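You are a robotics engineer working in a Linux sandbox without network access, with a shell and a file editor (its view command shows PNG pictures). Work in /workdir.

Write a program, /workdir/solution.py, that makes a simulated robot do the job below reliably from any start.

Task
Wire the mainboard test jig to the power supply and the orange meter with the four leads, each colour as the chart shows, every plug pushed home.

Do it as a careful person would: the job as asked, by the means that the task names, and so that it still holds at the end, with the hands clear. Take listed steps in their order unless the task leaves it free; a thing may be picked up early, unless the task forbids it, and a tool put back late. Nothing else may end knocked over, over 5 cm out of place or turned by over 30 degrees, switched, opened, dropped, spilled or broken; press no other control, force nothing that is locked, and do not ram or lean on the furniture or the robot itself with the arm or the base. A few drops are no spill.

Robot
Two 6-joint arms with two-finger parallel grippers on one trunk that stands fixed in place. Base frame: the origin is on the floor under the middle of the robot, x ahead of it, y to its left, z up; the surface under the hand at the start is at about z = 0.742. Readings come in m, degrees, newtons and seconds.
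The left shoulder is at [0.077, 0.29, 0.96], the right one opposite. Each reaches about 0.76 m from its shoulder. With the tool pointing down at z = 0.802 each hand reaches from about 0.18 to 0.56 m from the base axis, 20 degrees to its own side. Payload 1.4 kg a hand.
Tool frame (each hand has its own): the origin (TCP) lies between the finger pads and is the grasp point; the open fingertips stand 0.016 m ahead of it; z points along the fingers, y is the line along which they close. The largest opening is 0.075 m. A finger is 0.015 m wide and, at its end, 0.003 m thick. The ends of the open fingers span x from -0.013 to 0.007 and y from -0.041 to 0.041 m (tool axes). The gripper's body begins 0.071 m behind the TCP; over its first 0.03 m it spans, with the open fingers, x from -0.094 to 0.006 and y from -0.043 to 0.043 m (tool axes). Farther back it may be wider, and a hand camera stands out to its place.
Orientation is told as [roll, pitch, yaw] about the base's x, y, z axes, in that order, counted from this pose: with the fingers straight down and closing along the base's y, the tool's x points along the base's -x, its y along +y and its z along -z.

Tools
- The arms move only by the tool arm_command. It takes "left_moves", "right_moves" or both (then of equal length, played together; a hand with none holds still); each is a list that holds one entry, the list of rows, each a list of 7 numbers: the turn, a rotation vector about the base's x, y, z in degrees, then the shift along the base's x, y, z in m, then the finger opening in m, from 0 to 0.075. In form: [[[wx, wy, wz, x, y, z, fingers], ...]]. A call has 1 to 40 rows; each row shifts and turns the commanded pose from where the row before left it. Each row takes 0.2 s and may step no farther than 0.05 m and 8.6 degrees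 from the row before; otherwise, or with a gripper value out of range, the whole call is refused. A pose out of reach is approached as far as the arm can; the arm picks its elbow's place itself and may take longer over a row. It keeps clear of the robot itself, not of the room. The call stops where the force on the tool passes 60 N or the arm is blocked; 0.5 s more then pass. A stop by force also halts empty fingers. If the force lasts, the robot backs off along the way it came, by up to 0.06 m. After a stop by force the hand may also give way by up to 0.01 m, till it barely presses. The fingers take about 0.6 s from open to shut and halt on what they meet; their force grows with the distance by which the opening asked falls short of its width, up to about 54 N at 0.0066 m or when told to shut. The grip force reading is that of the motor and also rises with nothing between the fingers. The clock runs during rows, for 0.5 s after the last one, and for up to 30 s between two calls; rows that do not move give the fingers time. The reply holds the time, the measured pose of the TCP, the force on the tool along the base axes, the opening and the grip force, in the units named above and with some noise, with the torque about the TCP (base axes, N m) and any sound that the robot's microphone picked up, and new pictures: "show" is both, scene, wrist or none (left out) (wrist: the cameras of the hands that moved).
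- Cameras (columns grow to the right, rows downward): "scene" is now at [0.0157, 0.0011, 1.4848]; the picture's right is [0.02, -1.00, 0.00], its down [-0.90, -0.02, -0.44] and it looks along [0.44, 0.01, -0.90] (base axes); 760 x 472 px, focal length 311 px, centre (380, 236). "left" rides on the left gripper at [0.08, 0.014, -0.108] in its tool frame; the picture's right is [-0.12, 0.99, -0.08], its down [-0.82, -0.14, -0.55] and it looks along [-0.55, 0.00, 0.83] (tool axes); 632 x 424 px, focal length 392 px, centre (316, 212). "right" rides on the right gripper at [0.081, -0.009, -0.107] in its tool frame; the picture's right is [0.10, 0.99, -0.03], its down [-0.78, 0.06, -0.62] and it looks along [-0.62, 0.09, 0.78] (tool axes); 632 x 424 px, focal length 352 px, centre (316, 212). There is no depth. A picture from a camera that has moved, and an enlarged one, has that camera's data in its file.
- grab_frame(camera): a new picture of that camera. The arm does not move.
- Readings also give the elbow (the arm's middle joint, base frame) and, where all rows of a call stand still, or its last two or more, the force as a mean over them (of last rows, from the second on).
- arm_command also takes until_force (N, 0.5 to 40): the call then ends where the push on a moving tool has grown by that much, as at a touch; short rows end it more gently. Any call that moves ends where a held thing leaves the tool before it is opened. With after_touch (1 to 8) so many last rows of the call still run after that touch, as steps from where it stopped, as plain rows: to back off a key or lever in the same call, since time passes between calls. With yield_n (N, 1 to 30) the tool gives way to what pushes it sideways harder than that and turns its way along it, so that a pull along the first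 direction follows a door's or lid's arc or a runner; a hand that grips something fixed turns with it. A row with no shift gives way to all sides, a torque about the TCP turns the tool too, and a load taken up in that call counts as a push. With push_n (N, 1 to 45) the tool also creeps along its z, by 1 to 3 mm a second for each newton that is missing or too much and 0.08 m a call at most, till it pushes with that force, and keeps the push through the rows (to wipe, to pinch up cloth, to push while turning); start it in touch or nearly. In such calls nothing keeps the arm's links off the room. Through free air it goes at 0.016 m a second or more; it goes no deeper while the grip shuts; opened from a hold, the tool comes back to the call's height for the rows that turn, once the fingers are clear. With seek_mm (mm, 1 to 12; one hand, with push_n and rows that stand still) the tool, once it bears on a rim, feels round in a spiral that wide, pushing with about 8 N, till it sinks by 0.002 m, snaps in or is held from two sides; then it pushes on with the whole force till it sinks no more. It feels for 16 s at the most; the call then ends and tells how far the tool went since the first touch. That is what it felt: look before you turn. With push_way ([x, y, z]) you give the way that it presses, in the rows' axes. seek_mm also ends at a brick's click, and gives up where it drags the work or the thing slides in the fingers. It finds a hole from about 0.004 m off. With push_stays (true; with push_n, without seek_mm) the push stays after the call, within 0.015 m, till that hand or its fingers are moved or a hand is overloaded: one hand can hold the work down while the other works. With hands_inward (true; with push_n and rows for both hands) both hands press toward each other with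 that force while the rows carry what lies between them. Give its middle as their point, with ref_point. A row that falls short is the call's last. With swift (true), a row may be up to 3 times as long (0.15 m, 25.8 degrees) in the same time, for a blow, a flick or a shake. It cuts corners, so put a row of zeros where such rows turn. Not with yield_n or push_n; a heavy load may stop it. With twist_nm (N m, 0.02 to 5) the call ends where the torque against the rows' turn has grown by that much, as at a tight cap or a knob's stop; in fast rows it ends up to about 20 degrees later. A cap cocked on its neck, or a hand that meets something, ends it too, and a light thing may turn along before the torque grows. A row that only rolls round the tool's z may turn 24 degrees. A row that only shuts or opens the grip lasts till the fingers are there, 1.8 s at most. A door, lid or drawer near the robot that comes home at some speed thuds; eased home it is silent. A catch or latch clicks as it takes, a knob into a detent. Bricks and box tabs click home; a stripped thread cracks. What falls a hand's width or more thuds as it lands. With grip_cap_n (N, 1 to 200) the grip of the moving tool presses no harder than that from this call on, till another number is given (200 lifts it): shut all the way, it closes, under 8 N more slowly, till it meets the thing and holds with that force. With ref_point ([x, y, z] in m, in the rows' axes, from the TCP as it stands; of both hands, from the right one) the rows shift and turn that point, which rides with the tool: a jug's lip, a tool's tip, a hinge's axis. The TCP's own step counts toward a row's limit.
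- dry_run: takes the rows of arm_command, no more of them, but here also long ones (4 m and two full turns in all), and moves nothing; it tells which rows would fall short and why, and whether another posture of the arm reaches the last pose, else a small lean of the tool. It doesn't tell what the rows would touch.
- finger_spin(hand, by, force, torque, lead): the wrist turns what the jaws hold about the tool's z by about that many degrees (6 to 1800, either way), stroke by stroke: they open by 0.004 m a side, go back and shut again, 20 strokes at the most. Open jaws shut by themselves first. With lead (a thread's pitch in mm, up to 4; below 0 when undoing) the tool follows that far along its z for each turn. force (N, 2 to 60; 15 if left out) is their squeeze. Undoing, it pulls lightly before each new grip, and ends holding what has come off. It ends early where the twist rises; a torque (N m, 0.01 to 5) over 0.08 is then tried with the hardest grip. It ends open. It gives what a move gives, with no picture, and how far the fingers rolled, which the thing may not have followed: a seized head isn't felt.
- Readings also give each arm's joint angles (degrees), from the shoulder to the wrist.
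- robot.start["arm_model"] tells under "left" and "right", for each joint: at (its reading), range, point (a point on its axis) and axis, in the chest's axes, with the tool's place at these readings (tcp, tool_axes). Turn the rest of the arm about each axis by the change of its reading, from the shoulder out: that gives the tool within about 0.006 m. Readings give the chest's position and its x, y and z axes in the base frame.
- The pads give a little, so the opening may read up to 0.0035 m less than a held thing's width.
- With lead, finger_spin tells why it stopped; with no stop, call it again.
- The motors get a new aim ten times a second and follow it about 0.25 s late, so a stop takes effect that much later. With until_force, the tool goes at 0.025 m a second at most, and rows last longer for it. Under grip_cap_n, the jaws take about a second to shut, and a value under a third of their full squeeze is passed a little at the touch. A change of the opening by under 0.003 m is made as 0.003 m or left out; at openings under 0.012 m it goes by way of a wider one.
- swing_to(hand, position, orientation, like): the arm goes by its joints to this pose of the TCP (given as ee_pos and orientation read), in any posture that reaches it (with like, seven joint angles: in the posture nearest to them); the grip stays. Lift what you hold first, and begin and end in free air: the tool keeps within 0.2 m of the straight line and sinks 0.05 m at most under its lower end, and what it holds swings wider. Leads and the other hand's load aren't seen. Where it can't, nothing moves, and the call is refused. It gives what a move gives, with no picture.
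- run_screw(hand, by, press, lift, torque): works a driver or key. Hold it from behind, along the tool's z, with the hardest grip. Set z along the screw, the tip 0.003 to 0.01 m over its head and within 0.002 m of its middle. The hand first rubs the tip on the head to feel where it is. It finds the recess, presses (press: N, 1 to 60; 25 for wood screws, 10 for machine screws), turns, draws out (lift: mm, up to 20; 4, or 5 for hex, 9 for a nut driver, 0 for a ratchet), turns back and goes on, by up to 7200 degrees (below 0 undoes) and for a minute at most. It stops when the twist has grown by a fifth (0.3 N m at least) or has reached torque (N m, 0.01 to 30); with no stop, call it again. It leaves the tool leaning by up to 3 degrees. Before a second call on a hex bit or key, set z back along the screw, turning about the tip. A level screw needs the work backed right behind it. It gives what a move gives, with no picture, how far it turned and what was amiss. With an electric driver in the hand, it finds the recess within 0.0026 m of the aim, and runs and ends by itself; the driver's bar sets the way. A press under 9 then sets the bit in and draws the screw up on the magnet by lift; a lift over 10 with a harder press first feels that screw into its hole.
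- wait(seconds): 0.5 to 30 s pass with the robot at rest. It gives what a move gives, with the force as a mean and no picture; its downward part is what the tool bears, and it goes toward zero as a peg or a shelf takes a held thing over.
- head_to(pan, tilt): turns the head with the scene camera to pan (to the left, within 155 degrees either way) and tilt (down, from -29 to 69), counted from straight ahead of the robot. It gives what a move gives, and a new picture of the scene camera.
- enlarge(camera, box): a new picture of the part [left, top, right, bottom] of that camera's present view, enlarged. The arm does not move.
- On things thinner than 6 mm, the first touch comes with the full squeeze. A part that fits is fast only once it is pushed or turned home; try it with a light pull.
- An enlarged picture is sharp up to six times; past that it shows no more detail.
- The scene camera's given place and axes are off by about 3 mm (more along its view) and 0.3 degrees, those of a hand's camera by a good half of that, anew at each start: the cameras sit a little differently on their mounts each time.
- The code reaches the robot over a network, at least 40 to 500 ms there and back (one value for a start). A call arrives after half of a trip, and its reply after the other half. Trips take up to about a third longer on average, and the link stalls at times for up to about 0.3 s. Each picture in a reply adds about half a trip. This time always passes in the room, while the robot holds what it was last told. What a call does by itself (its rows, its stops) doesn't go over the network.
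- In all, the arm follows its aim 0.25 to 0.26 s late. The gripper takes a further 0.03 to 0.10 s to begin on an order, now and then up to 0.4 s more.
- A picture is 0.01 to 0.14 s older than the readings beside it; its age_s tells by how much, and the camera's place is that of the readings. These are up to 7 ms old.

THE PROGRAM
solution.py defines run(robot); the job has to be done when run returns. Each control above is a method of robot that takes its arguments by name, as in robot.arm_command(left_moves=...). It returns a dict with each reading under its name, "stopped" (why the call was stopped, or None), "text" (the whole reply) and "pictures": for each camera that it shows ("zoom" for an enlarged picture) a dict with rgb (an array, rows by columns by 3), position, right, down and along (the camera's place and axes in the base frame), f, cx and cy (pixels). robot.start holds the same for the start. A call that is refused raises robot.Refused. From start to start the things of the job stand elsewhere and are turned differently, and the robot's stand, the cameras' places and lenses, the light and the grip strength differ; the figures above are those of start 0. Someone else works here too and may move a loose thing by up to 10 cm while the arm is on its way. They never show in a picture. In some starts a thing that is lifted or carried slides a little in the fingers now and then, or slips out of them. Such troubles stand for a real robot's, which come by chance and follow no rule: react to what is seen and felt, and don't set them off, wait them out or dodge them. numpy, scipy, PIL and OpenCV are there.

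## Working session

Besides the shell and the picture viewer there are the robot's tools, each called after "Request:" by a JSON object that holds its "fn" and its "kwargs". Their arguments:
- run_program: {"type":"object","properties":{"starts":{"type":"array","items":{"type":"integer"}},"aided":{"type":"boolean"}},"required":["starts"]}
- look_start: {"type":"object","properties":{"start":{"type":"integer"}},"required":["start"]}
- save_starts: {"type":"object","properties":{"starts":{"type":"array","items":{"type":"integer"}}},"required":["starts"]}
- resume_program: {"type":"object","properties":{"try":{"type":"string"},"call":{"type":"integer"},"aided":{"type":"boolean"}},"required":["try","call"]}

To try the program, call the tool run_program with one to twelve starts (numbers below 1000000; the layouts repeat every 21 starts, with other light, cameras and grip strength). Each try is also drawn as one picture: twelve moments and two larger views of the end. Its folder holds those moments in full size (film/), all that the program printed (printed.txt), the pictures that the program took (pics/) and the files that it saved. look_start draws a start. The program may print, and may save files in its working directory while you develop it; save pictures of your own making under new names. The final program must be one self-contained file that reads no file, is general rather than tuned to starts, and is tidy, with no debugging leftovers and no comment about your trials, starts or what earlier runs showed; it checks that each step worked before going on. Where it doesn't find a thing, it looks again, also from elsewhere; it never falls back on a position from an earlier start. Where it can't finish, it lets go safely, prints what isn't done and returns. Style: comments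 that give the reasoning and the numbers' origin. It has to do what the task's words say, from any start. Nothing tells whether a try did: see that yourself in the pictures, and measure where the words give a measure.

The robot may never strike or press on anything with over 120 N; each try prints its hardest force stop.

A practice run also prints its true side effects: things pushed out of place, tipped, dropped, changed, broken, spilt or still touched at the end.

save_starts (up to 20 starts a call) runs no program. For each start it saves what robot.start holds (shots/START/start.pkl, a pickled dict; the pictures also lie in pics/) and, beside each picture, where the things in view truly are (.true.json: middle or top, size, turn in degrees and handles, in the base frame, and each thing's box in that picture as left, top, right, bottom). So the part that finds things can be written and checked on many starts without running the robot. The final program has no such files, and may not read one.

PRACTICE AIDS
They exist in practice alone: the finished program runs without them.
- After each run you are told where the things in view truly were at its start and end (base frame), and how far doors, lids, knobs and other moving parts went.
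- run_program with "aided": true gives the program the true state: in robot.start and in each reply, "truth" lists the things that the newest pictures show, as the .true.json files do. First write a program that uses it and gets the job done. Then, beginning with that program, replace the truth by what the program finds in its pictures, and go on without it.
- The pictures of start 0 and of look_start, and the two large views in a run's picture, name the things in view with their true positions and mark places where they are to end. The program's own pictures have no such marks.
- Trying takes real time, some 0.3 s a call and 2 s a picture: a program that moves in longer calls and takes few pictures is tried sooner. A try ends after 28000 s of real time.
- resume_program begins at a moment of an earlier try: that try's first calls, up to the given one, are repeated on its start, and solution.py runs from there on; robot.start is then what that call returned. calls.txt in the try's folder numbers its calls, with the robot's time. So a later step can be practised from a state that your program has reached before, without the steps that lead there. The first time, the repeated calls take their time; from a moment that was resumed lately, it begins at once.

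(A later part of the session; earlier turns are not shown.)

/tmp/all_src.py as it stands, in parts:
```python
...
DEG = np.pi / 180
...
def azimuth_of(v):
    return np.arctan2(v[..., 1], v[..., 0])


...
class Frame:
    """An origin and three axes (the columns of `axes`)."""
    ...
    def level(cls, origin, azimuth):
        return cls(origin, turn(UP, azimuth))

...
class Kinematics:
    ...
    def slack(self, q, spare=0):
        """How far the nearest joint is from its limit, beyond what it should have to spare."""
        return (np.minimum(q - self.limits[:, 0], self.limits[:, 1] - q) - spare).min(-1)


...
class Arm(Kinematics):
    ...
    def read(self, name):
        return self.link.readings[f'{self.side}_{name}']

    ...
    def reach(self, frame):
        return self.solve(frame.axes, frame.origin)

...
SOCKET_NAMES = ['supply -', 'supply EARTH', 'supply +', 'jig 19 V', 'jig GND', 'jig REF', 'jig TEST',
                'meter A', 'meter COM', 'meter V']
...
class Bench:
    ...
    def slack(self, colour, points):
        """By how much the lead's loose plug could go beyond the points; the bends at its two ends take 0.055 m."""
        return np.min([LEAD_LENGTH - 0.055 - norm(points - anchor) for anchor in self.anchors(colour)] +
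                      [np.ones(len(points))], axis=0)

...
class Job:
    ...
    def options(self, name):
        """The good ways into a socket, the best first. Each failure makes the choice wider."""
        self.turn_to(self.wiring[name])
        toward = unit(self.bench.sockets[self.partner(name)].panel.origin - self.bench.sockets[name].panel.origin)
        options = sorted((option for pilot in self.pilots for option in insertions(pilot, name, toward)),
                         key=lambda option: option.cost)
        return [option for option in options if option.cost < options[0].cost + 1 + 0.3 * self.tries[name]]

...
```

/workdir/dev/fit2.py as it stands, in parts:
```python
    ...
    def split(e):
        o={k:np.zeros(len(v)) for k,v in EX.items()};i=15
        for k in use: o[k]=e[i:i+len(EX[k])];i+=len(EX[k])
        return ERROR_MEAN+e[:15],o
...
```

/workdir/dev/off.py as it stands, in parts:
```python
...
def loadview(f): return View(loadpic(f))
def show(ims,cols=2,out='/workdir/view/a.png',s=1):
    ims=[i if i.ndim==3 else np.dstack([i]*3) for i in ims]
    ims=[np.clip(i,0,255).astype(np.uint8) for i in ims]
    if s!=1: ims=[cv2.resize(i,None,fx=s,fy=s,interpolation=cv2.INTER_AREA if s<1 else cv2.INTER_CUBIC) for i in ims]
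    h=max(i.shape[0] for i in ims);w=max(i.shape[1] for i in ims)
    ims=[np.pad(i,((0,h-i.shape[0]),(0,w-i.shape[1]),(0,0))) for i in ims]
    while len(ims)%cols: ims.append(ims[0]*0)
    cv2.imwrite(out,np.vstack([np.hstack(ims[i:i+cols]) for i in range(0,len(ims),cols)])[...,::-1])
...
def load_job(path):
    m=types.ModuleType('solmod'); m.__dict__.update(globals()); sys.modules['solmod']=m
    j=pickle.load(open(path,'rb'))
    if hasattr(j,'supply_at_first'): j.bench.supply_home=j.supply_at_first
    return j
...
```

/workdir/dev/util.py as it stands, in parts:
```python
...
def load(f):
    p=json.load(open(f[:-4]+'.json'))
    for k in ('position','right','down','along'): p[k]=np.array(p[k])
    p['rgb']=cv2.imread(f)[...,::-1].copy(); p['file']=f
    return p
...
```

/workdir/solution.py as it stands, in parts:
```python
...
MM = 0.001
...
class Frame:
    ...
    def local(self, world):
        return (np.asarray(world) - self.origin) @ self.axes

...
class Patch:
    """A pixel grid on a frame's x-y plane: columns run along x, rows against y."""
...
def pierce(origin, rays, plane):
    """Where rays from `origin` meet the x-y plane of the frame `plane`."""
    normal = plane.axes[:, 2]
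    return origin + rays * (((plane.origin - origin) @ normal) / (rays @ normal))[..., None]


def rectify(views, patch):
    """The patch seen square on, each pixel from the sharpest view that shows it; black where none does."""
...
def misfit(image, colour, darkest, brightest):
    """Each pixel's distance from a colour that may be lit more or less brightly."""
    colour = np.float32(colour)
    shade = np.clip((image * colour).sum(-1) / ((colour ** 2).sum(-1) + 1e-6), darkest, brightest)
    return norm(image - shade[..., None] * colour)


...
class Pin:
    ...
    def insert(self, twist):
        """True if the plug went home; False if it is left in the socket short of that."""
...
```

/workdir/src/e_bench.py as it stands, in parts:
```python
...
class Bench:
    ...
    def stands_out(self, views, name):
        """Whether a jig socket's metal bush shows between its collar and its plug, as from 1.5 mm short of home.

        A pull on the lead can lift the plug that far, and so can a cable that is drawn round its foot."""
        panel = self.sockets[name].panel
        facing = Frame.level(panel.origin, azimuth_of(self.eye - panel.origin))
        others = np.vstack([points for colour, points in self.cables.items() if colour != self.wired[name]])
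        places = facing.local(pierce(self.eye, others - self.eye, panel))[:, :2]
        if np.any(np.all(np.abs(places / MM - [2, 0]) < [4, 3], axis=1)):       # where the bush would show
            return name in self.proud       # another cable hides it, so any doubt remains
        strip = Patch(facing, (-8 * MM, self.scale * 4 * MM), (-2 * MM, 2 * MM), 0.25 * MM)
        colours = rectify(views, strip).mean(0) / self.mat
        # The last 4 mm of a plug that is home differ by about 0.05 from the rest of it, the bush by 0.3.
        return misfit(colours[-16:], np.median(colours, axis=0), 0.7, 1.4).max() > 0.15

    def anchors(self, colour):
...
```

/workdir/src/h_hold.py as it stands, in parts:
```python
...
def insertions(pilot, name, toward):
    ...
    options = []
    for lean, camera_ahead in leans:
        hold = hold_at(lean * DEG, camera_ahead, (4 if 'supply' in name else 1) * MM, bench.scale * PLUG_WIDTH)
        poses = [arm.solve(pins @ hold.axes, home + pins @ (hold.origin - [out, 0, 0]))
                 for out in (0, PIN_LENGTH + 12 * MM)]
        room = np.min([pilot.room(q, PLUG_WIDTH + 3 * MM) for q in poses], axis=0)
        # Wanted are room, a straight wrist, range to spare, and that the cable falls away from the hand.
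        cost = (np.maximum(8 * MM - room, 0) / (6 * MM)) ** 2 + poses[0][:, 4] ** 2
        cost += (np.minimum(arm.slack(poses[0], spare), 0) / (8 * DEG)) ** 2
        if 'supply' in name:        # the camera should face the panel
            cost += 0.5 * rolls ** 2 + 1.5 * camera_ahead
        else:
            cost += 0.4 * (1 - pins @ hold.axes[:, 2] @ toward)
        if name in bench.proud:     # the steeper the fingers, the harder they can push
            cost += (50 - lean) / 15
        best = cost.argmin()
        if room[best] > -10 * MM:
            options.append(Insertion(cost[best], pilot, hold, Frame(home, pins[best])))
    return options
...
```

```bash
cd /workdir && cat t73.py; cat t68.py; cat fin.py; cat mkfinal.sh; cat mk.sh
```

```text
exec(open('dev/off.py').read())
D=pickle.load(open('/tmp/feet.pkl','rb'))
ims=[]
for n in ['130','131','117','96','151','152','138','77','99','80','56','60']:
    j=load_job('runs/092_start%s/s0.pkl'%n); A=j.bench.frame.axes
    for d in D:
        if d['n']!=n: continue
        p=Frame.level(np.zeros(3),azimuth_of(d['eye'])).local(d['own']@A.T)[:,:2]/MM
        if all(np.any(np.all(abs(p-[-6,s])<[12,1.5],axis=1)) for s in (-12,12)): print((n,d['name'],d['at'],d['last']),end=' ')
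print()
L=pickle.load(open('runs/092_start60/log.pkl','rb')); j=load_job('runs/092_start60/s6.pkl'); arm=j.pilots[1].arm
print(np.degrees(arm.limits).T)
for i,(n,a,r) in enumerate(L):
    if 'out of reach' in r.get('text',''):
        j.link.readings=r; print(i,np.degrees(arm.q).round(),[l for l in r['text'].split('\n') if 'reach' in l][0][110:330])
j=load_job('runs/092_start60/s6.pkl'); j.link.readings=L[1][2]
for o in j.options('jig REF'):
    q=o.pilot.arm.reach(o.pin@o.hold); print(o.pilot.arm.side,round(o.cost,1),o.hold.axes[0].round(2),np.degrees(q).round(),np.degrees(o.pilot.arm.spring(q,-20*UP,o.hold.local([0.03,0,0]))).round(1))
exec(open('dev/off.py').read())
from multiprocessing import Pool
W=dict(zip(SOCKET_NAMES[3:7],['red','black','blue','yellow']))
def one(a):
    run,n,z=a.split(':'); R='runs/%s_start%s'%(run,n); G=surveys(R)
    b=Bench(None); b.height=int(z)*MM-6*MM; b.find_fixtures([loadview(f) for f in G[0]]); out=[]
    for g in G[3:]:
        V=[loadview(f) for f in g]; b.eye=V[0].frame.origin
        b.mat=np.median(rectify(V,Patch(b.frame,(-0.3,0.3),(-0.2,-0.06),3*MM)),axis=(0,1)); patch=b.ground()
        L=lead_maps(rectify(V,patch),b.mat); cables={c:patch.world(pixels_of(opened(l>0.5,3))) for c,l in L.items()}
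        for name,c in W.items():
            b.snapped[name]=True
            if not b.shows_plug(name,L[c]) or b.is_bare(V,name): continue
            panel=b.sockets[name].panel; facing=Frame.level(panel.origin,azimuth_of(b.eye-panel.origin))
            others=np.vstack([p for k,p in cables.items() if k!=c]); pl=facing.local(pierce(b.eye,others-b.eye,panel))[:,:2]/MM
            pl=pl[norm(pl)<20]
            col=rectify(V,Patch(facing,(-8*MM,b.scale*4*MM),(-2*MM,2*MM),0.25*MM)).mean(0)/b.mat
            ch=misfit(col[-16:],np.median(col,axis=0),0.7,1.4).max()
            f2=Frame.level(panel.origin,azimuth_of(b.eye-panel.origin)+90*DEG)
            im=rectify(V,Patch(f2,(-0.012,0.012),(-0.012,0.03),0.25*MM))
            plane=panel.moved(2*MM*UP); own=plane.local(pierce(b.eye,cables[c]-b.eye,plane)); own=own[norm(own)<0.04]
            out.append(dict(eye=b.eye-panel.origin,own=own,run=run,n=n,at=int(os.path.basename(g[0]).split('_')[0]),name=name,places=pl,change=ch,im=np.uint8(np.clip(im,0,255)),last=g is G[-1],mat=b.mat,scale=b.scale))
    return out
A=['092:'+a for a in '130:752 131:751 117:740 96:740 151:752 152:751 138:740 77:744 99:747 80:746 56:744 60:756'.split()]
with Pool(2) as P: D=sum(P.map(one,A),[])
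pickle.dump(D,open('/tmp/feet.pkl','wb'))
print(len(D))
# close-ups and supply shift for runs of the final build:  fin.py RUN n:plug_z ...
exec(open('dev/off.py').read())
names=['supply -','supply +','jig 19 V','jig GND','jig REF','jig TEST','meter COM','meter V']
rows=[];ends=[]
for a in sys.argv[2:]:
    n,z=a.split(':'); R='runs/%s_start%s'%(sys.argv[1],n); G=surveys(R)
    b=Bench(types.SimpleNamespace(pops=0)); b.height=int(z)*MM-6*MM
    V=[loadview(f) for f in G[0]]; b.find_fixtures(V); w=b.read_chart([loadview(f) for g in G[:3] for f in g])
    b.mat=np.median(rectify(V,Patch(b.frame,(-0.3,0.3),(-0.2,-0.06),3*MM)),axis=(0,1)); b.find_supply(V); b.supply_home=b.supply
    V=[loadview(f) for f in G[-1]]; b.find_supply(V); s,t=b.strayed(b.supply); print(R,'supply moved %.0f mm %.0f deg'%(norm(s)/MM,t/DEG),[w[k] for k in names]); row=[]
    for name in names:
        panel=b.sockets[name].panel; eye=V[0].frame.origin
        mid=panel.world(0.012*UP); ray=unit(eye-mid); across=unit(np.cross(panel.axes[:,2],ray))
        row.append(rectify(V,Patch(Frame(mid,np.transpose([across,np.cross(ray,across),ray])),(-0.022,0.022),(-0.02,0.012),0.3*MM)))
    row=np.hstack(row); cv2.putText(row,n,(2,14),0,0.5,(255,0,255),2); rows.append(row)
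    im=rectify(V,Patch(b.ground().frame,(-0.45,0.45),(-0.25,0.2),2*MM)); cv2.putText(im,n,(5,215),0,0.6,(255,0,255),2); ends.append(im)
show(rows,1,'view/b.png'); show(ends,3)
cd /workdir; cat src/*.py | grep -v '#D$' > ${1:-solution.py}; python3 -c "import ast;ast.parse(open('${1:-solution.py}').read())"; awk 'length>120{print FILENAME": "FNR": "$0}' ${1:-solution.py}
cd /workdir; cat src/*.py dev/devlib.py dev/$1.py > solution.py; python3 -m pyflakes solution.py 2>/dev/null | head
```

```bash
cd /workdir && cp -r src old/src_092 && cp solution.py old/final_092.py && cat > e79.py <<'EOF'
import sys; sys.path.insert(0,'/workdir'); from ed import *
sub('e_bench','''        others = np.vstack([points for colour, points in self.cables.items() if colour != self.wired[name]])
        places = facing.local(pierce(self.eye, others - self.eye, panel))[:, :2]
        if np.any(np.all(np.abs(places / MM - [2, 0]) < [4, 3], axis=1)):       # where the bush would show
            return name in self.proud       # another cable hides it, so any doubt remains
        strip = Patch(facing, (-8 * MM, self.scale * 4 * MM), (-2 * MM, 2 * MM), 0.25 * MM)
        colours = rectify(views, strip).mean(0) / self.mat
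        # The last 4 mm of a plug that is home differ by about 0.05 from the rest of it, the bush by 0.3.
        return misfit(colours[-16:], np.median(colours, axis=0), 0.7, 1.4).max() > 0.15
''','''
        def crosses(colour, middle, half_size):
            places = facing.local(pierce(self.eye, self.cables[colour] - self.eye, panel))[:, :2] / MM
            return np.any(np.all(np.abs(places - middle) < half_size, axis=1))

        # Any doubt remains while another cable hides the bush, or the plug's own shows at both sides of its foot.
        if any(crosses(colour, [2, 0], [4, 3]) for colour in self.cables if colour != self.wired[name]):
            return name in self.proud
        if name in self.proud and all(crosses(self.wired[name], [-6, aside], [12, 1.5]) for aside in (-12, 12)):
            return True
        strip = Patch(facing, (-8 * MM, self.scale * 4 * MM), (-2 * MM, 2 * MM), 0.25 * MM)
        colours = rectify(views, strip).mean(0) / self.mat
        # The last 4 mm of a plug that is home differ by about 0.05 from the rest of it, the bush by up to 0.3.
        return misfit(colours[-16:], np.median(colours, axis=0), 0.7, 1.4).max() > 0.11
''')
EOF
python3 e79.py; sed -n 150,275p src/e_bench.py; python3 t73.py 2>&1 | tail -20
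```

```text
    def devices(self):
        """Boxes round the three devices, their knobs and the plugs that are in."""
        meter = Frame(np.r_[self.sockets['meter COM'].panel.origin[:2], self.height], self.frame.axes)
        width, depth, height = SUPPLY_SIZE / MM
        boxes = [(self.frame, [-150, -31, 0], [150, 100, JIG_HEIGHT / MM]),
                 (self.frame, [-110, 30, 0], [115, 104, 42]),                   # the mainboard
                 (self.frame, [-166, 30, 0], [166, 60, 6]),                     # the mounting tabs
                 (meter, [-47, -25, 0], [47, 130, METER_HEIGHT / MM]),
                 (meter, [-22, 28, 0], [22, 74, 48]),                           # the range dial
                 (meter, [-68, 40, 0], [68, 70, 6]),
                 (self.supply, [-width / 2, 0, 0], [width / 2, depth, height]),
                 (self.supply, [-34, -10, 66], [-18, 0, 81]),                   # the knobs
                 (self.supply, [18, -10, 66], [34, 0, 81])]
        boxes += [(self.sockets[name].panel, [-7, -7, 0], [7, 7, 40]) for name in self.wired]
        return [Box(frame, np.multiply(low, self.scale * MM), np.multiply(high, self.scale * MM))
                for frame, low, high in boxes]

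    def open_ground(self, patch, eye):
        """Mask of where the bench top is not hidden from `eye` by a device or the robot's base plate."""
        mask = np.uint8(np.abs(self.frame.local(patch.points())[..., 1] + 0.07) < 0.2)
        for box in self.devices() + [BASE_PLATE]:
            corners = box.corners()
            corners[:, 2] = np.minimum(corners[:, 2], eye[2] - 0.03)
            outline = patch.pixel(pierce(eye, corners - eye, patch.frame))
            cv2.fillConvexPoly(mask, cv2.convexHull(np.int32(np.round(outline))), 0)
        return mask

    def find_plugs(self, colour, likeness, patch, eye):
        """The plugs that show in one colour's map, the clearest first.

        A plug in full view scores about 0.9, a cable that is doubled or crossed about 0.5."""
        half_length, half_width, sleeve = self.scale * np.array([PLUG_LENGTH / 2, PLUG_WIDTH / 2, SLEEVE_LENGTH])
        places = np.transpose(grid(np.linspace(-1, 1, 41) * (half_length + sleeve), np.linspace(-13, 13, 23) * MM))
        thickness = cv2.GaussianBlur(likeness, (0, 0), 5 * MM / patch.pitch)
        plugs = []
        for pixel in peaks(thickness, 0.45, 15 * MM / patch.pitch)[:12]:
            near = patch.world(pixel)

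            def shape(azimuth):
                # Seen at a slant, the body's sides widen its outline.
                slant = np.abs(Frame.level(eye, azimuth).local(near)[:2]) / (eye[2] - near[2])
                body = (np.abs(places) - [half_length, half_width] - 0.6 * half_width * slant).max(1)
                tail = np.maximum(places[:, 0], np.abs(places[:, 1]) - half_width / 2)
                return outline_weights(places, np.minimum(body, tail), 2.5 * MM)

            around = near + np.transpose(grid(*[np.arange(-6, 7, 3) * MM] * 2, [0]))
            fits = [fit_shape(likeness, patch, shape, around, np.arange(0, 360, 10) * DEG)]
            fits.append(fit_shape(likeness, patch, shape, around, [fits[0][2] + np.pi]))
            score, middle, azimuth = max(fits, key=lambda fit: fit[0])
            plugs.append(Plug(colour, middle, azimuth, score))
        return [plug for plug in sorted(plugs, key=lambda plug: -plug.score) if plug.score > 0.6 and
                not any(other.score > plug.score and norm(other.middle - plug.middle) < 10 * MM for other in plugs)]

    def ground(self):
        """The part of the bench where leads may lie, at the height of a lying plug's axis."""
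        return Patch(self.plane(self.scale * PLUG_WIDTH / 2), (-0.54, 0.52), (-0.28, 0.14), 0.8 * MM)

    def survey(self, views):
        """Locate everything that is loose, and check that the plugs that were put in are still there."""
        patch = self.ground()
        self.mat = np.median(rectify(views, Patch(self.frame, (-0.3, 0.3), (-0.2, -0.06), 3 * MM)), axis=(0, 1))
        face = Patch(self.sockets['meter COM'].panel, (-0.03, 0.03), (0.01, 0.07), 3 * MM)
        if np.median(rectify(views, face) / self.mat) > 0.65:       # a third for the meter's face, 1 for the mat
            raise Failed('the meter was not found in its cradle')
        self.find_supply(views)
        self.visible = self.open_ground(patch, self.eye)
        self.maps, self.cables, self.plugs, self.unseen = {}, {}, [], []
        for colour, likeness in lead_maps(rectify(views, patch), self.mat).items():
            self.maps[colour] = self.visible * likeness
            self.cables[colour] = patch.world(pixels_of(opened(likeness > 0.5, 3)))
            plugs = self.find_plugs(colour, self.maps[colour], patch, self.eye)
            for name in [name for name in self.wired if self.wired[name] == colour]:
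                if not self.shows_plug(name, likeness):
                    self.unseen.append(name)
                    # One that has snapped home counts as out only if something else says so too.
                    spare = len(plugs) + len(self.anchors(colour)) > 2
                    if spare or self.link.pops or not self.snapped[name] or self.is_bare(views, name):
                        del self.wired[name]
            self.plugs += plugs[:2 - len(self.anchors(colour))]
        self.plugs += [self.hidden_plug(colour) for colour in self.maps
                       if len(self.anchors(colour)) < 2 and all(plug.colour != colour for plug in self.plugs)]
        self.proud = [name for name in self.wired if 'jig' in name and self.stands_out(views, name)]
        self.link.pops = 0

    def shows_plug(self, name, likeness):
        """Whether the lead's colour is seen where the core of its plug would stand in this socket."""
        patch = self.ground()
        core = self.sockets[name].panel.world(np.transpose(grid([-3, 0, 3], [-3, 0, 3], range(10, 29, 2))) * MM)
        shown = np.mean(sample(likeness, patch.pixel(pierce(self.eye, core - self.eye, patch.frame))) > 0.5)
        # Cables may hide over half of a plug, but one that did not snap has to show clearly that it stands.
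        return shown >= (0.3 if self.snapped[name] else 0.85)

    def is_bare(self, views, name):
        """A bare socket's ring scores over 0.7, what is left of it round a plug 0.63 at most."""
        patch = Patch(self.sockets[name].panel, (-0.02, 0.02), (-0.02, 0.02), 0.8 * MM)
        return any(ring.score > 0.7 and norm(ring.point - patch.frame.origin) < 8 * MM
                   for ring in find_rings(views, patch, self.scale * RING_RADIUS))

    def stands_out(self, views, name):
        """Whether a jig socket's metal bush shows between its collar and its plug, as from 1.5 mm short of home.

        A pull on the lead can lift the plug that far, and so can a cable that is drawn round its foot."""
        panel = self.sockets[name].panel
        facing = Frame.level(panel.origin, azimuth_of(self.eye - panel.origin))

        def crosses(colour, middle, half_size):
            places = facing.local(pierce(self.eye, self.cables[colour] - self.eye, panel))[:, :2] / MM
            return np.any(np.all(np.abs(places - middle) < half_size, axis=1))

        # Any doubt remains while another cable hides the bush, or the plug's own shows at both sides of its foot.
        if any(crosses(colour, [2, 0], [4, 3]) for colour in self.cables if colour != self.wired[name]):
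            return name in self.proud
        if name in self.proud and all(crosses(self.wired[name], [-6, aside], [12, 1.5]) for aside in (-12, 12)):
            return True
        strip = Patch(facing, (-8 * MM, self.scale * 4 * MM), (-2 * MM, 2 * MM), 0.25 * MM)
        colours = rectify(views, strip).mean(0) / self.mat
        # The last 4 mm of a plug that is home differ by about 0.05 from the rest of it, the bush by up to 0.3.
        return misfit(colours[-16:], np.median(colours, axis=0), 0.7, 1.4).max() > 0.11

    def anchors(self, colour):
        """Where the lead's cable leaves those of its plugs that are in."""
        return [self.sockets[name].panel.world((PLUG_LENGTH + SLEEVE_LENGTH) * UP)
                for name in self.wired if self.wired[name] == colour]

    def follow(self, colour, start, end=None):
 [ 100.      117.9947  161.2488  101.7117   88.      118.    ]]
469 [  49.   86.    8.   75.   51. -104.] s posture; short by 0.003 m and 1.0 degrees)
470 [  49.   86.    8.   74.   51. -104.] s posture; short by 0.005 m and 3.0 degrees)
471 [  49.   90.    1.   79.   51. -103.] s posture; short by 0.006 m and 4.0 degrees)
472 [  49.   88.    5.   77.   51. -103.] s posture; short by 0.008 m and 4.0 degrees)
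473 [  49.   89.    4.   77.   51. -103.] s posture; short by 0.009 m and 4.0 degrees)
474 [  49.   88.    5.   76.   51. -102.] s posture; short by 0.011 m and 4.0 degrees)
475 [  49.   88.    4.   77.   51. -102.] s posture; short by 0.012 m and 5.0 degrees)
476 [  49.   88.    5.   76.   51. -102.] s posture; short by 0.016 m and 5.0 degrees)
477 [  49.   88.    6.   76.   51. -101.] s posture; short by 0.019 m and 6.0 degrees)
478 [  49.   88.    4.   77.   51. -101.] s posture; short by 0.012 m and 3.0 degrees)
479 [  49.   90.    0.   78.   52. -102.] s posture; short by 0.031 m and 6.0 degrees)
481 [  48.   90.    0.   79.   52. -102.] s posture; short by 0.005 m and 1.0 degrees)
485 [  48.   86.    6.   79.   50. -106.] s posture; short by 0.005 m and 1.0 degrees)
486 [  48.   85.    8.   76.   51. -106.] s posture; short by 0.016 m and 4.0 degrees)
487 [  48.   86.    6.   77.   51. -106.] s posture; short by 0.011 m and 4.0 degrees)
left 0.2 [0.87 0.   0.48] [-28.  44.  95. -24.   7.   4.] [ 0.   2.8  1.9 17.5 -0.7 -0.1]
right 0.6 [0.87 0.   0.48] [ 34.  49.  85. -14.   6.   4.] [ 0.   2.9  1.9 16.5 -0.7 -0. ]
right 1.8 [-0.77  0.    0.64] [  48.   77.   29.   58.   50. -110.] [  0.    2.8   1.5   4.8 -12.9   0. ]
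right 1.9 [-0.64  0.    0.77] [  46.   72.   34.   59.   39. -115.] [  0.    2.8   1.6   5.7 -11.4  -0. ]
```

```bash
cd /workdir && cat dev/off.py | head -60; ls runs/*/s0.pkl | wc -l; cat > t74.py <<'EOF'
exec(open('dev/off.py').read())
import glob
seen=set()
for f in sorted(glob.glob('runs/0[89]*_start*/s0.pkl'))[::-1]:
    n=int(f.split('start')[1].split('/')[0].split('_')[0])
    if n%21 in seen: continue
    try:
        j=load_job(f); L=pickle.load(open(f.replace('s0.pkl','log.pkl'),'rb')); j.link.readings=L[1][2]
        out=[]
        for name in SOCKET_NAMES:
            if name not in j.wiring: continue
            O=j.options(name)
            out.append('%s %s'%(name.split()[-1],'/'.join('%.0f(%.1f)'%(np.degrees(o.pilot.arm.reach(o.pin@o.hold))[2],o.cost) for o in O[:1])))
        print(f[5:-7],n%21,' | '.join(out),flush=True); seen.add(n%21)
    except Exception as e: print(f,repr(e))
EOF
timeout 550 python3 t74.py
```

```text
import sys,json,glob,os,pickle,time
import numpy as np, cv2
np.set_printoptions(precision=4,suppress=True,linewidth=220)
_src=''.join(open(f).read() for f in sorted(glob.glob('/workdir/src/*.py')))
open('/tmp/all_src.py','w').write(_src)
exec(compile(_src,'/tmp/all_src.py','exec'))
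def loadpic(f):
    p=json.load(open(f[:-4]+'.json')); p['rgb']=cv2.imread(f)[...,::-1].copy(); return p
def loadview(f): return View(loadpic(f))
def show(ims,cols=2,out='/workdir/view/a.png',s=1):
    ims=[i if i.ndim==3 else np.dstack([i]*3) for i in ims]
    ims=[np.clip(i,0,255).astype(np.uint8) for i in ims]
    if s!=1: ims=[cv2.resize(i,None,fx=s,fy=s,interpolation=cv2.INTER_AREA if s<1 else cv2.INTER_CUBIC) for i in ims]
    h=max(i.shape[0] for i in ims);w=max(i.shape[1] for i in ims)
    ims=[np.pad(i,((0,h-i.shape[0]),(0,w-i.shape[1]),(0,0))) for i in ims]
    while len(ims)%cols: ims.append(ims[0]*0)
    cv2.imwrite(out,np.vstack([np.hstack(ims[i:i+cols]) for i in range(0,len(ims),cols)])[...,::-1])
def survey_data(n,run='020'):
    d=f'/workdir/runs/{run}_start{n}'
    Z=[loadview(f) for f in sorted(glob.glob(d+'/pics/*zoom.png'))]
    whole=loadview(sorted(glob.glob(d+'/pics/*scene.png'))[-1])
    log=pickle.load(open(d+'/log.pkl','rb'))
    return whole,Z,log[4][2]['truth']
def shot_truth(n):
    j=json.load(open(glob.glob(f'/workdir/shots/{n%21}/**/*scene*.true.json',recursive=True)[0])); return j if isinstance(j,list) else j.get('things',j)
def bench_of(n):
    whole,Z,truth=survey_data(n)
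    b=Bench(None); b.height=np.median([t['foot_top_z'][0] for t in truth if 'plug' in t['name']])
    V=[whole]+Z; b.find_fixtures(V); b.wiring=b.read_chart(V); b.survey(V)
    return b,V,truth
def overlay(b):
    P=b.ground(); im=np.full(P.shape+(3,),200.0)
    for c,m in b.maps.items(): im+=m[...,None]*(np.array(LEAD_COLOURS[c])*140-im)
    im=np.uint8(im)
    for p in b.plugs:
        a=P.pixel(p.middle).astype(int);e=P.pixel(p.middle+0.04*heading(p.azimuth)).astype(int)
        cv2.line(im,tuple(a),tuple(e),(0,160,0),2);cv2.putText(im,'%.2f'%p.score,tuple(a+[0,-15]),0,0.8,(150,0,150),2)
    return im
class FakeRobot:
    class Refused(Exception): pass
    def __init__(s,n): s.start=pickle.load(open(f'/workdir/shots/{n%21}/start.pkl','rb'))
def fake_arm(n,side):
    class A(Arm):
        fq=Arm.PARK
        @property
        def q(s): return s.fq
        def move(s,path,rest=0): s.path=path; s.fq=path[-1]
    return A(Link(FakeRobot(n)),side)
def scat(x,y,c=None,w=270,h=170,yr=None,line=False):
    im=np.full((h,w,3),255,np.uint8);x=np.asarray(x);y=np.asarray(y);y0,y1=(y.min(),y.max()) if yr is None else (np.median(y)-yr,np.median(y)+yr)
    P=np.c_[10+(w-20)*(x-x.min())/(np.ptp(x)+1e-9),h-14-(h-28)*(y-y0)/(y1-y0+1e-9)].astype(int)
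    for i,p in enumerate(P): cv2.circle(im,tuple(p),3,(220,0,0) if c is None or c[i] else (0,0,220),-1)
    if line: cv2.polylines(im,[P.astype(np.int32)],False,(0,0,0))
    cv2.putText(im,'x %.2f..%.2f y %.2f..%.2f'%(x.min(),x.max(),y0,y1),(3,11),0,0.38,(0,0,0));im[-1]=0;im[:,-1]=0;return im
def bench_any(n):
    if n!=10: return bench_of(n or 21)[0]
    V=[loadview(f) for f in sorted(glob.glob(f'/workdir/runs/021_start10/pics/*.png'))[3:12]]
    b=Bench(None);b.height=0.741;b.find_fixtures(V);b.wiring=b.read_chart(V);b.survey(V);return b
def benches():
    if not os.path.exists('/tmp/benches.pkl'):
112
092_start99 15 - 109(0.4) | + 137(0.2) | V 123(0.5) | GND 120(0.5) | REF 113(0.3) | TEST 106(0.2) | COM 89(0.3) | V 91(0.3)
092_start96 12 - 116(0.2) | + 134(0.2) | V 43(0.2) | GND 64(0.2) | REF 107(0.2) | TEST 99(0.2) | COM 117(0.3) | V 119(0.3)
092_start80 17 - 122(0.2) | + 141(0.2) | V 104(0.2) | GND 113(0.2) | REF 85(0.2) | TEST 72(0.1) | COM 137(0.4) | V 136(0.4)
092_start77 14 - 106(0.3) | + 133(0.2) | V 126(0.5) | GND 123(0.5) | REF 115(0.2) | TEST 108(0.2) | COM 87(0.3) | V 89(0.3)
092_start60 18 - 129(0.2) | + 107(0.2) | V 52(0.1) | GND 67(0.2) | REF 95(0.2) | TEST 84(0.2) | COM 108(0.3) | V 109(0.3)
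092_start152 5 - 137(0.2) | + 131(0.1) | V 69(0.2) | GND 84(0.2) | REF 111(0.2) | TEST 102(0.2) | COM 133(0.3) | V 135(0.3)
092_start151 4 - 75(0.1) | + 94(0.2) | V 113(0.2) | GND 122(0.2) | REF 75(0.2) | TEST 58(0.2) | COM 143(0.4) | V 142(0.4)
```

```bash
cd /workdir && cat > e80.py <<'EOF'
import sys; sys.path.insert(0,'/workdir'); from ed import *
sub('h_hold','''        cost += (np.minimum(arm.slack(poses[0], spare), 0) / (8 * DEG)) ** 2
''','''        cost += (np.minimum(arm.slack(poses[0], spare), 0) / (8 * DEG)) ** 2
        cost += (np.maximum(42 * DEG - poses[0][:, 2], 0) / (8 * DEG)) ** 2     # a straighter elbow has no reach left
''')
EOF
python3 e80.py; grep -n "KEPT" runs/092_start138/printed.txt | tail -5; tail -30 runs/092_start138/printed.txt | cut -c1-200; cat dev/d6.py
```

```text
190:KEPT s6 at call 447 t 0 cpu 101
225:KEPT s7 at call 510 t 0 cpu 109
260:KEPT s8 at call 575 t 0 cpu 116
303:KEPT s9 at call 644 t 0 cpu 122
336:KEPT s10 at call 706 t 0 cpu 128
    press [ -4   0 -10] 0 0 [-3.5  0.1 -9.9] [-4.  1. -4.]
    press [ -2   0 -10] 0 0 [-3.4  0.4 -7.9] [-6.  1. -4.]
    press [  0   0 -10] 0 0 [-2.4  1.1 -7. ] [-10.   3.  -8.]
    press [  2   0 -10] 0 0 [-2.4  1.2 -5.8] [-11.   2.  -9.]
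    press [ -2.4   0.  -10. ] 2.5 0 [-3.2  0.8 -6.1] [ 1. -2.  3.]
    press [ -2.4   0.  -10. ] 2.5 0 [-3.2  0.8 -6.1] [-0. -1.  3.]
    press [-2.4  0.  -8.6] 2.5 0 [-2.7  0.6 -6. ] [-6.  1. -4.]
    press [-2.4 -0.  -7.2] 2.5 0 [-2.5  1.  -5.8] [-9.  1. -7.]
    press [-2.5  1.  -5.8] 4 0 [-2.5  0.7 -4.8] [-5. -2.  1.]
    press [-3.9 -0.  -7.2] 0 0 [-4.4 -0.8 -5.2] [ 1.  1. -0.]
    press [-2.4 -0.  -7.2] 2.5 0 [-3.   0.1 -5.9] [-2. -1.  2.]
    press [-2.4 -0.  -5.8] 2.5 0 [-2.9  1.1 -5.3] [-6. -0. -4.]
    press [-2.4 -0.2 -4.4] 2.5 0 [-2.6  0.7 -3.7] [-6.  1. -4.]
    press [-2.4 -0.5 -3. ] 2.5 0 [-2.2  0.4 -2.2] [-4.  0. -2.]
    press [-2.4 -0.6 -1.6] 2.5 0 [-0.3  0.7 -1.4] [-2.  1.  0.]
    press [-2.4 -0.7 -0.2] 2.5 0 [ 0.4  1.2 -0.8] [-3.  1. -3.]
    press [-2.4 -0.9  1.2] 2.5 0 [ 0.9  0.8 -1.1] [-4.  1. -4.]
    press [ 0.9  0.8 -1.1] 4 0 [ 4.2  1.5 -1.6] [-2. -1.  2.]
    rolls -8.0 6.0
    press [ 4.2  1.5 -1.6] 5 0 [ 7.1  1.7 -1.9] [-6. -1.  0.]
    press [ 7.1  1.5 -1.6] 5.9 0 [ 9.7  1.8 -2.2] [-9. -1. -4.]
    press [ 9.7  1.5 -1.6] 6 0 [11.1  2.1 -1.9] [-12.  -1.  -4.]
    press [11.1  1.5 -1.6] 6.8 0 [12.5  1.8 -2.3] [-10.  -1.  -1.]
  [693] heard snap stopped None
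    press [12.5  1.5 -1.6] 7.7 0 [14.4  2.1 -2.5] [-10.  -2.  -2.]
    press [14.4  1.5 -1.6] 10.4 0 [17.3  3.  -3.9] [-16.  -2.  -5.]
    press [12.9  3.  -1.4] 1.5 0 [12.3  2.1 -0.2] [-6. -0. -6.]
KEPT s10 at call 706 t 0 cpu 128
All eight plugs are home.
                                                                                                                                                                                                        
RESUME=None
STEPS=40
def run(robot):
    global dangle
    rb=Rec(robot); d0=dangle; snaps=[0]
    def dangle(pilot,spot):
        d0(pilot,spot)
        if snaps[0]%4==0:
            r=rb.head_to(pan=0,tilt=45); im=r['pictures']['scene']['rgb']
            cv2.imwrite('hang_%d_%d.jpg'%(sum(job.tries.values()),snaps[0]%4),np.uint8(im)[...,::-1])
        snaps[0]+=1
    try:
        if RESUME:
            import re
            best=[]
            for R,k in RESUME:
                R='/workdir/runs/'+R; c=int(re.search(r'KEPT s%d at call (\d+)'%k,open(R+'/printed.txt').read())[1])
                t=float([l for l in open(R+'/calls.txt') if l.startswith('%d '%c)][0].split()[1]); best.append((abs(t-robot.start['time']),R+'/s%d.pkl'%k,c))
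            print('RESUME',min(best)); job=back(rb,min(best)[1]); rb.base=min(best)[2]
            if hasattr(job,'supply_at_first'): job.bench.supply_home=job.supply_at_first
            for p in job.pilots:
                if len(p.arm.error)<24: p.arm.error=np.r_[p.arm.error,np.zeros(6)]; p.arm.limits[2,0]=18*DEG
            for k in ('failures','wipes'):
                if not hasattr(job,k): setattr(job,k,Counter())
            job.pilots[0].mate, job.pilots[1].mate = job.pilots[::-1]
            if not hasattr(job,'turns'): job.turns=0; job.bench.misses=[]
            if not hasattr(job.bench,'snapped'): job.bench.snapped=job.snapped
        else:
            job=Job(rb); job.prepare(); keep(rb,'s0',job)
        for i in range(STEPS):
            if not job.open_sockets(): break
            job.step(); keep(rb,'s%d'%sum(job.tries.values()),job)
            if job.bench.proud: print('PROUD',job.bench.proud)
            if job.bench.unseen: print('UNSEEN',job.bench.unseen)
        job.report()
    except Exception:
        import traceback; print(traceback.format_exc()[-900:])
    finally:
        rb.save(); print(' '*3000)
```

```bash
cd /workdir && sed -e "s/^RESUME=None/RESUME=[('092_start138',10)]/" -e "s/            if not hasattr(job.bench,'snapped'): job.bench.snapped=job.snapped/            job.survey(); print('PROUD0',job.bench.proud)/" dev/d6.py > dev/d8.py && bash mk.sh d8 && grep -n "PROUD0\|^RESUME" solution.py
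```

```text
2170:RESUME=[('092_start138',10)]
2196:            job.survey(); print('PROUD0',job.bench.proud)
```

Request:
{"fn": "resume_program", "kwargs": {"try": "092_start138", "call": 706}}

```text
start 138: the program ran to its end; ended at 1444 s after 114 calls; force stops 0; side effects: none; picture: runs/093_start138/film.png
truly, at the start (base frame, m): red patch lead middle [0.447, 0.115, 0.74]; red banana plug middle [0.451, 0.343, 0.74], turned -22.0 degrees; red banana plug middle [0.511, -0.076, 0.74], turned 41.0 degrees; yellow patch lead middle [0.436, 0.025, 0.739]; yellow banana plug middle [0.36, 0.227, 0.74], turned 43.0 degrees; yellow banana plug middle [0.44, -0.209, 0.74], turned 3.0 degrees; black patch lead middle [0.396, 0.196, 0.737]; black banana plug middle [0.37, 0.413, 0.74], turned -38.0 degrees; black banana plug middle [0.397, -0.018, 0.74], turned -36.0 degrees; blue patch lead middle [0.303, 0.051, 0.736]; blue banana plug middle [0.323, 0.264, 0.74], turned -38.0 degrees; blue banana plug middle [0.384, -0.16, 0.74], turned 3.0 degrees; small power supply middle [0.553, 0.424, 0.797], turned -103.0 degrees; orange meter middle [0.599, -0.155, 0.752], turned -87.0 degrees
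truly, at the end (base frame, m): red patch lead middle [0.472, 0.309, 0.767]; red banana plug middle [0.531, 0.232, 0.772], turned 82.0 degrees; red banana plug middle [0.475, 0.407, 0.767], turned -103.0 degrees; yellow patch lead middle [0.531, -0.095, 0.789]; yellow banana plug middle [0.543, 0.031, 0.77], turned -118.0 degrees; yellow banana plug middle [0.548, -0.184, 0.773], turned 122.0 degrees; black patch lead middle [0.458, 0.317, 0.758]; black banana plug middle [0.535, 0.175, 0.77], turned 142.0 degrees; black banana plug middle [0.491, 0.474, 0.767], turned 76.0 degrees; blue patch lead middle [0.526, -0.006, 0.782]; blue banana plug middle [0.547, -0.158, 0.774], turned 55.0 degrees; blue banana plug middle [0.54, 0.088, 0.77], turned -66.0 degrees
truly, parts that move: door lever turns from 0 (shut) to 40 (open) degrees: -0 at the start, -0 to -0 on the way, -0 at the end
```

```bash
cd /workdir && cut -c1-180 runs/093_start138/printed.txt | grep -v "^ *$"; ls runs/093_start138 runs/093_start138/pics | head -80; grep -n "def cable_side" -A25 src/e_bench.py
```

```text
RESUME (0.0, '/workdir/runs/092_start138/s10.pkl', 706)
PROUD0 ['jig 19 V']
  comb left 50 0 25 False
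  touch -4 [-1.2  0.4 -0.1] [-0.2, -1.2, 12.9]
    shove 0.0 0 [-0.9  0.7  2. ] [-6.4, 1.7, 6.3]
    shove 3.0 0.0 [-3.6 -0.9  2.2] [-5.5, -0.9, 9.5]
    shove 7.1 0.3 [-6.4 -3.9  2.1] [-6.2, -1.6, 8.9]
    shove 10.8 1.8 [-9.  -6.5  1.9] [-8.4, -4.4, 10.5]
    shove 6.2 4.5 [-5.3 -3.6  2.5] [-2.8, -6.2, 9.7]
    shove -7.7 5.7 [5.7 5.3 4.1] [-3.0, -3.3, 2.3]
    shove -2.7 2.8 [2.7 1.2 3. ] [0.2, -3.0, 6.6]
    shove 2.3 1.4 [-0.7 -2.4  2.5] [-6.9, -1.8, 6.4]
    shove 6.3 1.5 [-3.5 -5.3  2.2] [-0.4, -6.5, 10.3]
reseat jig 19 V left 2.0 [0.87 0.   0.48]
  reseat 0.0106 [13.4  0.2  3.4]
    rolls -8.0 6.0
    press [13.4  0.2  3.4] 5 0 [15.   1.4  2.5] [-10.   1.  -5.]
    press [15.   0.2  3.4] 6.2 0 [16.6  1.1  2.4] [-17.  -0. -12.]
    press [16.6  0.2  3.4] 5 2 [17.   0.6  1.9] [-14.   0.  -5.]
    press [17.   0.2  3.4] 8.7 0.3 [19.4  0.9  0.8] [-17.  -1.  -8.]
    press [19.4  0.2  3.4] 9.7 0 [19.5  0.7  2.7] [-18.  -0.  -9.]
    press [19.5  0.2  3.4] 12.1 0 [21.9  1.   2.1] [-24.  -0. -13.]
    press [21.9  0.2  3.4] 10.9 2.3 [22.4  1.3  1.7] [-25.  -0. -12.]
    press [22.4  0.2  3.4] 11.9 4.4 [24.3  1.2  0.7] [-25.  -1. -10.]
    press [24.3  0.2  3.4] 15.2 4.4 [30.   0.8 -3.4] [-29.  -0. -10.]
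    press [21.5  0.8  1.3] 1.5 0 [17.   1.7  6. ] [-12.  -1. -12.]
KEPT s11 at call 767 t 0 cpu 9
PROUD ['jig 19 V']
  comb left 110 -15 25 False
  touch -4 [1.4 0.4 0.4] [5.8, -2.7, 11.1]
    shove -1.0 0 [1.4 1.1 2. ] [0.8, 0.3, 6.7]
    shove 2.7 0.0 [ 2.2 -2.5  1.9] [4.1, -3.8, 9.0]
    shove 6.9 0.2 [ 1.8 -6.8  1.9] [-3.4, -2.9, 6.9]
    shove 7.8 1.7 [ 2.2 -7.6  2.1] [-5.9, -3.9, 5.2]
    shove 8.5 3.4 [ 2.5 -8.3  2. ] [4.6, -9.0, 8.8]
    shove 2.2 5.4 [ 2.3 -2.   2.1] [-0.4, -7.5, 7.9]
    shove 3.9 5.4 [ 2.8 -3.7  2.2] [3.1, -10.1, 8.1]
    shove 3.1 6.0 [ 2.3 -2.9  2.3] [2.4, -8.8, 6.3]
    shove 1.5 6.3 [ 2.1 -1.3  2.4] [2.4, -10.0, 6.7]
reseat jig 19 V left 2.0 [0.87 0.   0.48]
  reseat 0.0106 [11.7 -0.4  3.9]
    rolls -8.0 6.0
    press [11.7 -0.4  3.9] 5 0 [13.5  0.5  2.7] [-9. -0. -5.]
    press [13.5 -0.4  3.9] 6.2 0 [15.1  0.8  2.5] [-17.  -0.  -9.]
    press [15.1 -0.4  3.9] 5.8 1.2 [15.4  0.7  2.7] [-14.  -1.  -7.]
    press [15.4 -0.4  3.9] 8.8 0.1 [17.5  0.6  1.6] [-14.  -0.  -5.]
    press [17.5 -0.4  3.9] 9.9 0 [19.   1.4  1.3] [-18.  -0.  -7.]
    press [19.  -0.4  3.9] 11.3 0 [19.8  1.1  2.4] [-26.  -0. -16.]
    press [19.8 -0.4  3.9] 9 4.3 [19.4  1.2  3. ] [-19.  -1.  -3.]
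    press [19.4 -0.4  3.9] 15.8 1.4 [24.8  0.4 -1. ] [-23.  -0.  -6.]
    press [17.5  0.4  3. ] 1.5 0 [13.5  1.3  7.4] [-2. -1. -1.]
KEPT s12 at call 820 t 0 cpu 13
All eight plugs are home.
runs/093_start138:
calls.txt
film
film.png
log.pkl
pics
printed.txt
s11.pkl
s12.pkl
solution.py

runs/093_start138/pics:
762_zoom.json
762_zoom.png
763_scene.json
763_scene.png
764_zoom.json
764_zoom.png
765_zoom.json
765_zoom.png
766_zoom.json
766_zoom.png
767_zoom.json
767_zoom.png
768_zoom.json
768_zoom.png
769_zoom.json
769_zoom.png
818_scene.json
818_scene.png
819_zoom.json
819_zoom.png
820_zoom.json
820_zoom.png
821_zoom.json
821_zoom.png
822_zoom.json
822_zoom.png
823_zoom.json
823_zoom.png
824_zoom.json
824_zoom.png
872_scene.json
872_scene.png
873_zoom.json
873_zoom.png
874_zoom.json
874_zoom.png
875_zoom.json
875_zoom.png
876_zoom.json
876_zoom.png
877_zoom.json
877_zoom.png
878_zoom.json
878_zoom.png
321:    def cable_side(self, name):
322-        """The heading from a jig socket to where a cable comes nearest to passing under the plug's edge.
323-
324-        The plug's own counts for a little more, since another one may only hide that."""
325-        plane = self.sockets[name].panel.moved(2 * MM * UP)
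326-        cables = [(pierce(self.eye, points - self.eye, plane), 0.5 * MM * (colour != self.wired[name]))
327-                  for colour, points in self.cables.items()]
328-        line = np.transpose(grid([5], [-18, -12, 12, 18], [0])) * MM        # beside the pin, clear of the collar
329-
330-        def miss(azimuth):
331-            spots = Frame.level(plane.origin, azimuth).world(line)[:, None]
332-            return np.min([norm(spots - points).min(1, initial=1) + extra for points, extra in cables], axis=0).mean()
333-
334-        return min(np.arange(0, 360, 10) * DEG, key=miss)
335-
336-    def slack(self, colour, points):
337-        """By how much the lead's loose plug could go beyond the points; the bends at its two ends take 0.055 m."""
338-        return np.min([LEAD_LENGTH - 0.055 - norm(points - anchor) for anchor in self.anchors(colour)] +
339-                      [np.ones(len(points))], axis=0)
340-
341-    def crowding(self, colour, middles, azimuths, width):
342-        """The area (mm2) of cables and plugs where the fingers would land round things of that colour and width."""
343-        along, across = grid(np.arange(-22, 17, 2) * MM, np.arange(-18, 19, 2) * MM)       # what open fingertips span
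344-        offsets = np.c_[along, across, 0 * along] @ np.swapaxes(turn(UP, azimuths), -1, -2)
345-        pixels = self.ground().pixel(middles[..., None, :] + offsets)
346-        beside = np.abs(across) > width / 2 + 4 * MM
```

```bash
cd /workdir && cat > t75.py <<'EOF'
exec(open('dev/off.py').read())
R='runs/093_start138'; j=load_job(R+'/s12.pkl'); b=j.bench
F=sorted(glob.glob(R+'/pics/*.png')); ims=[]
for lo,hi in ((763,769),(818,824),(872,878)):
    V=[loadview(f) for f in F if lo<=int(os.path.basename(f)[:3])<=hi]
    for name in ['jig 19 V','jig GND']:
        panel=b.sockets[name].panel
        facing=Frame.level(panel.origin,azimuth_of(b.eye-panel.origin))
        col=rectify(V,Patch(facing,(-8*MM,b.scale*4*MM),(-2*MM,2*MM),0.25*MM)).mean(0)/b.mat
        print(name,misfit(col[-16:],np.median(col,axis=0),0.7,1.4).max(), azimuth_of(b.eye-panel.origin)/DEG)
    panel=b.sockets['jig 19 V'].panel
    f2=Frame.level(panel.origin,azimuth_of(b.eye-panel.origin)+90*DEG)
    ims.append(rectify(V,Patch(f2,(-0.04,0.04),(-0.03,0.06),0.16*MM)))
show(ims,3)
EOF
python3 t75.py
```

```text
jig 19 V 0.14871341972884017 -155.62640936040242
jig GND 0.004821749342975328 -161.3448324042082
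jig 19 V 0.19753726190406873 -155.62640936040242
jig GND 0.005339829401821852 -161.3448324042082
jig 19 V 0.08294851094318777 -155.62640936040242
jig GND 0.006337109718219324 -161.3448324042082
```

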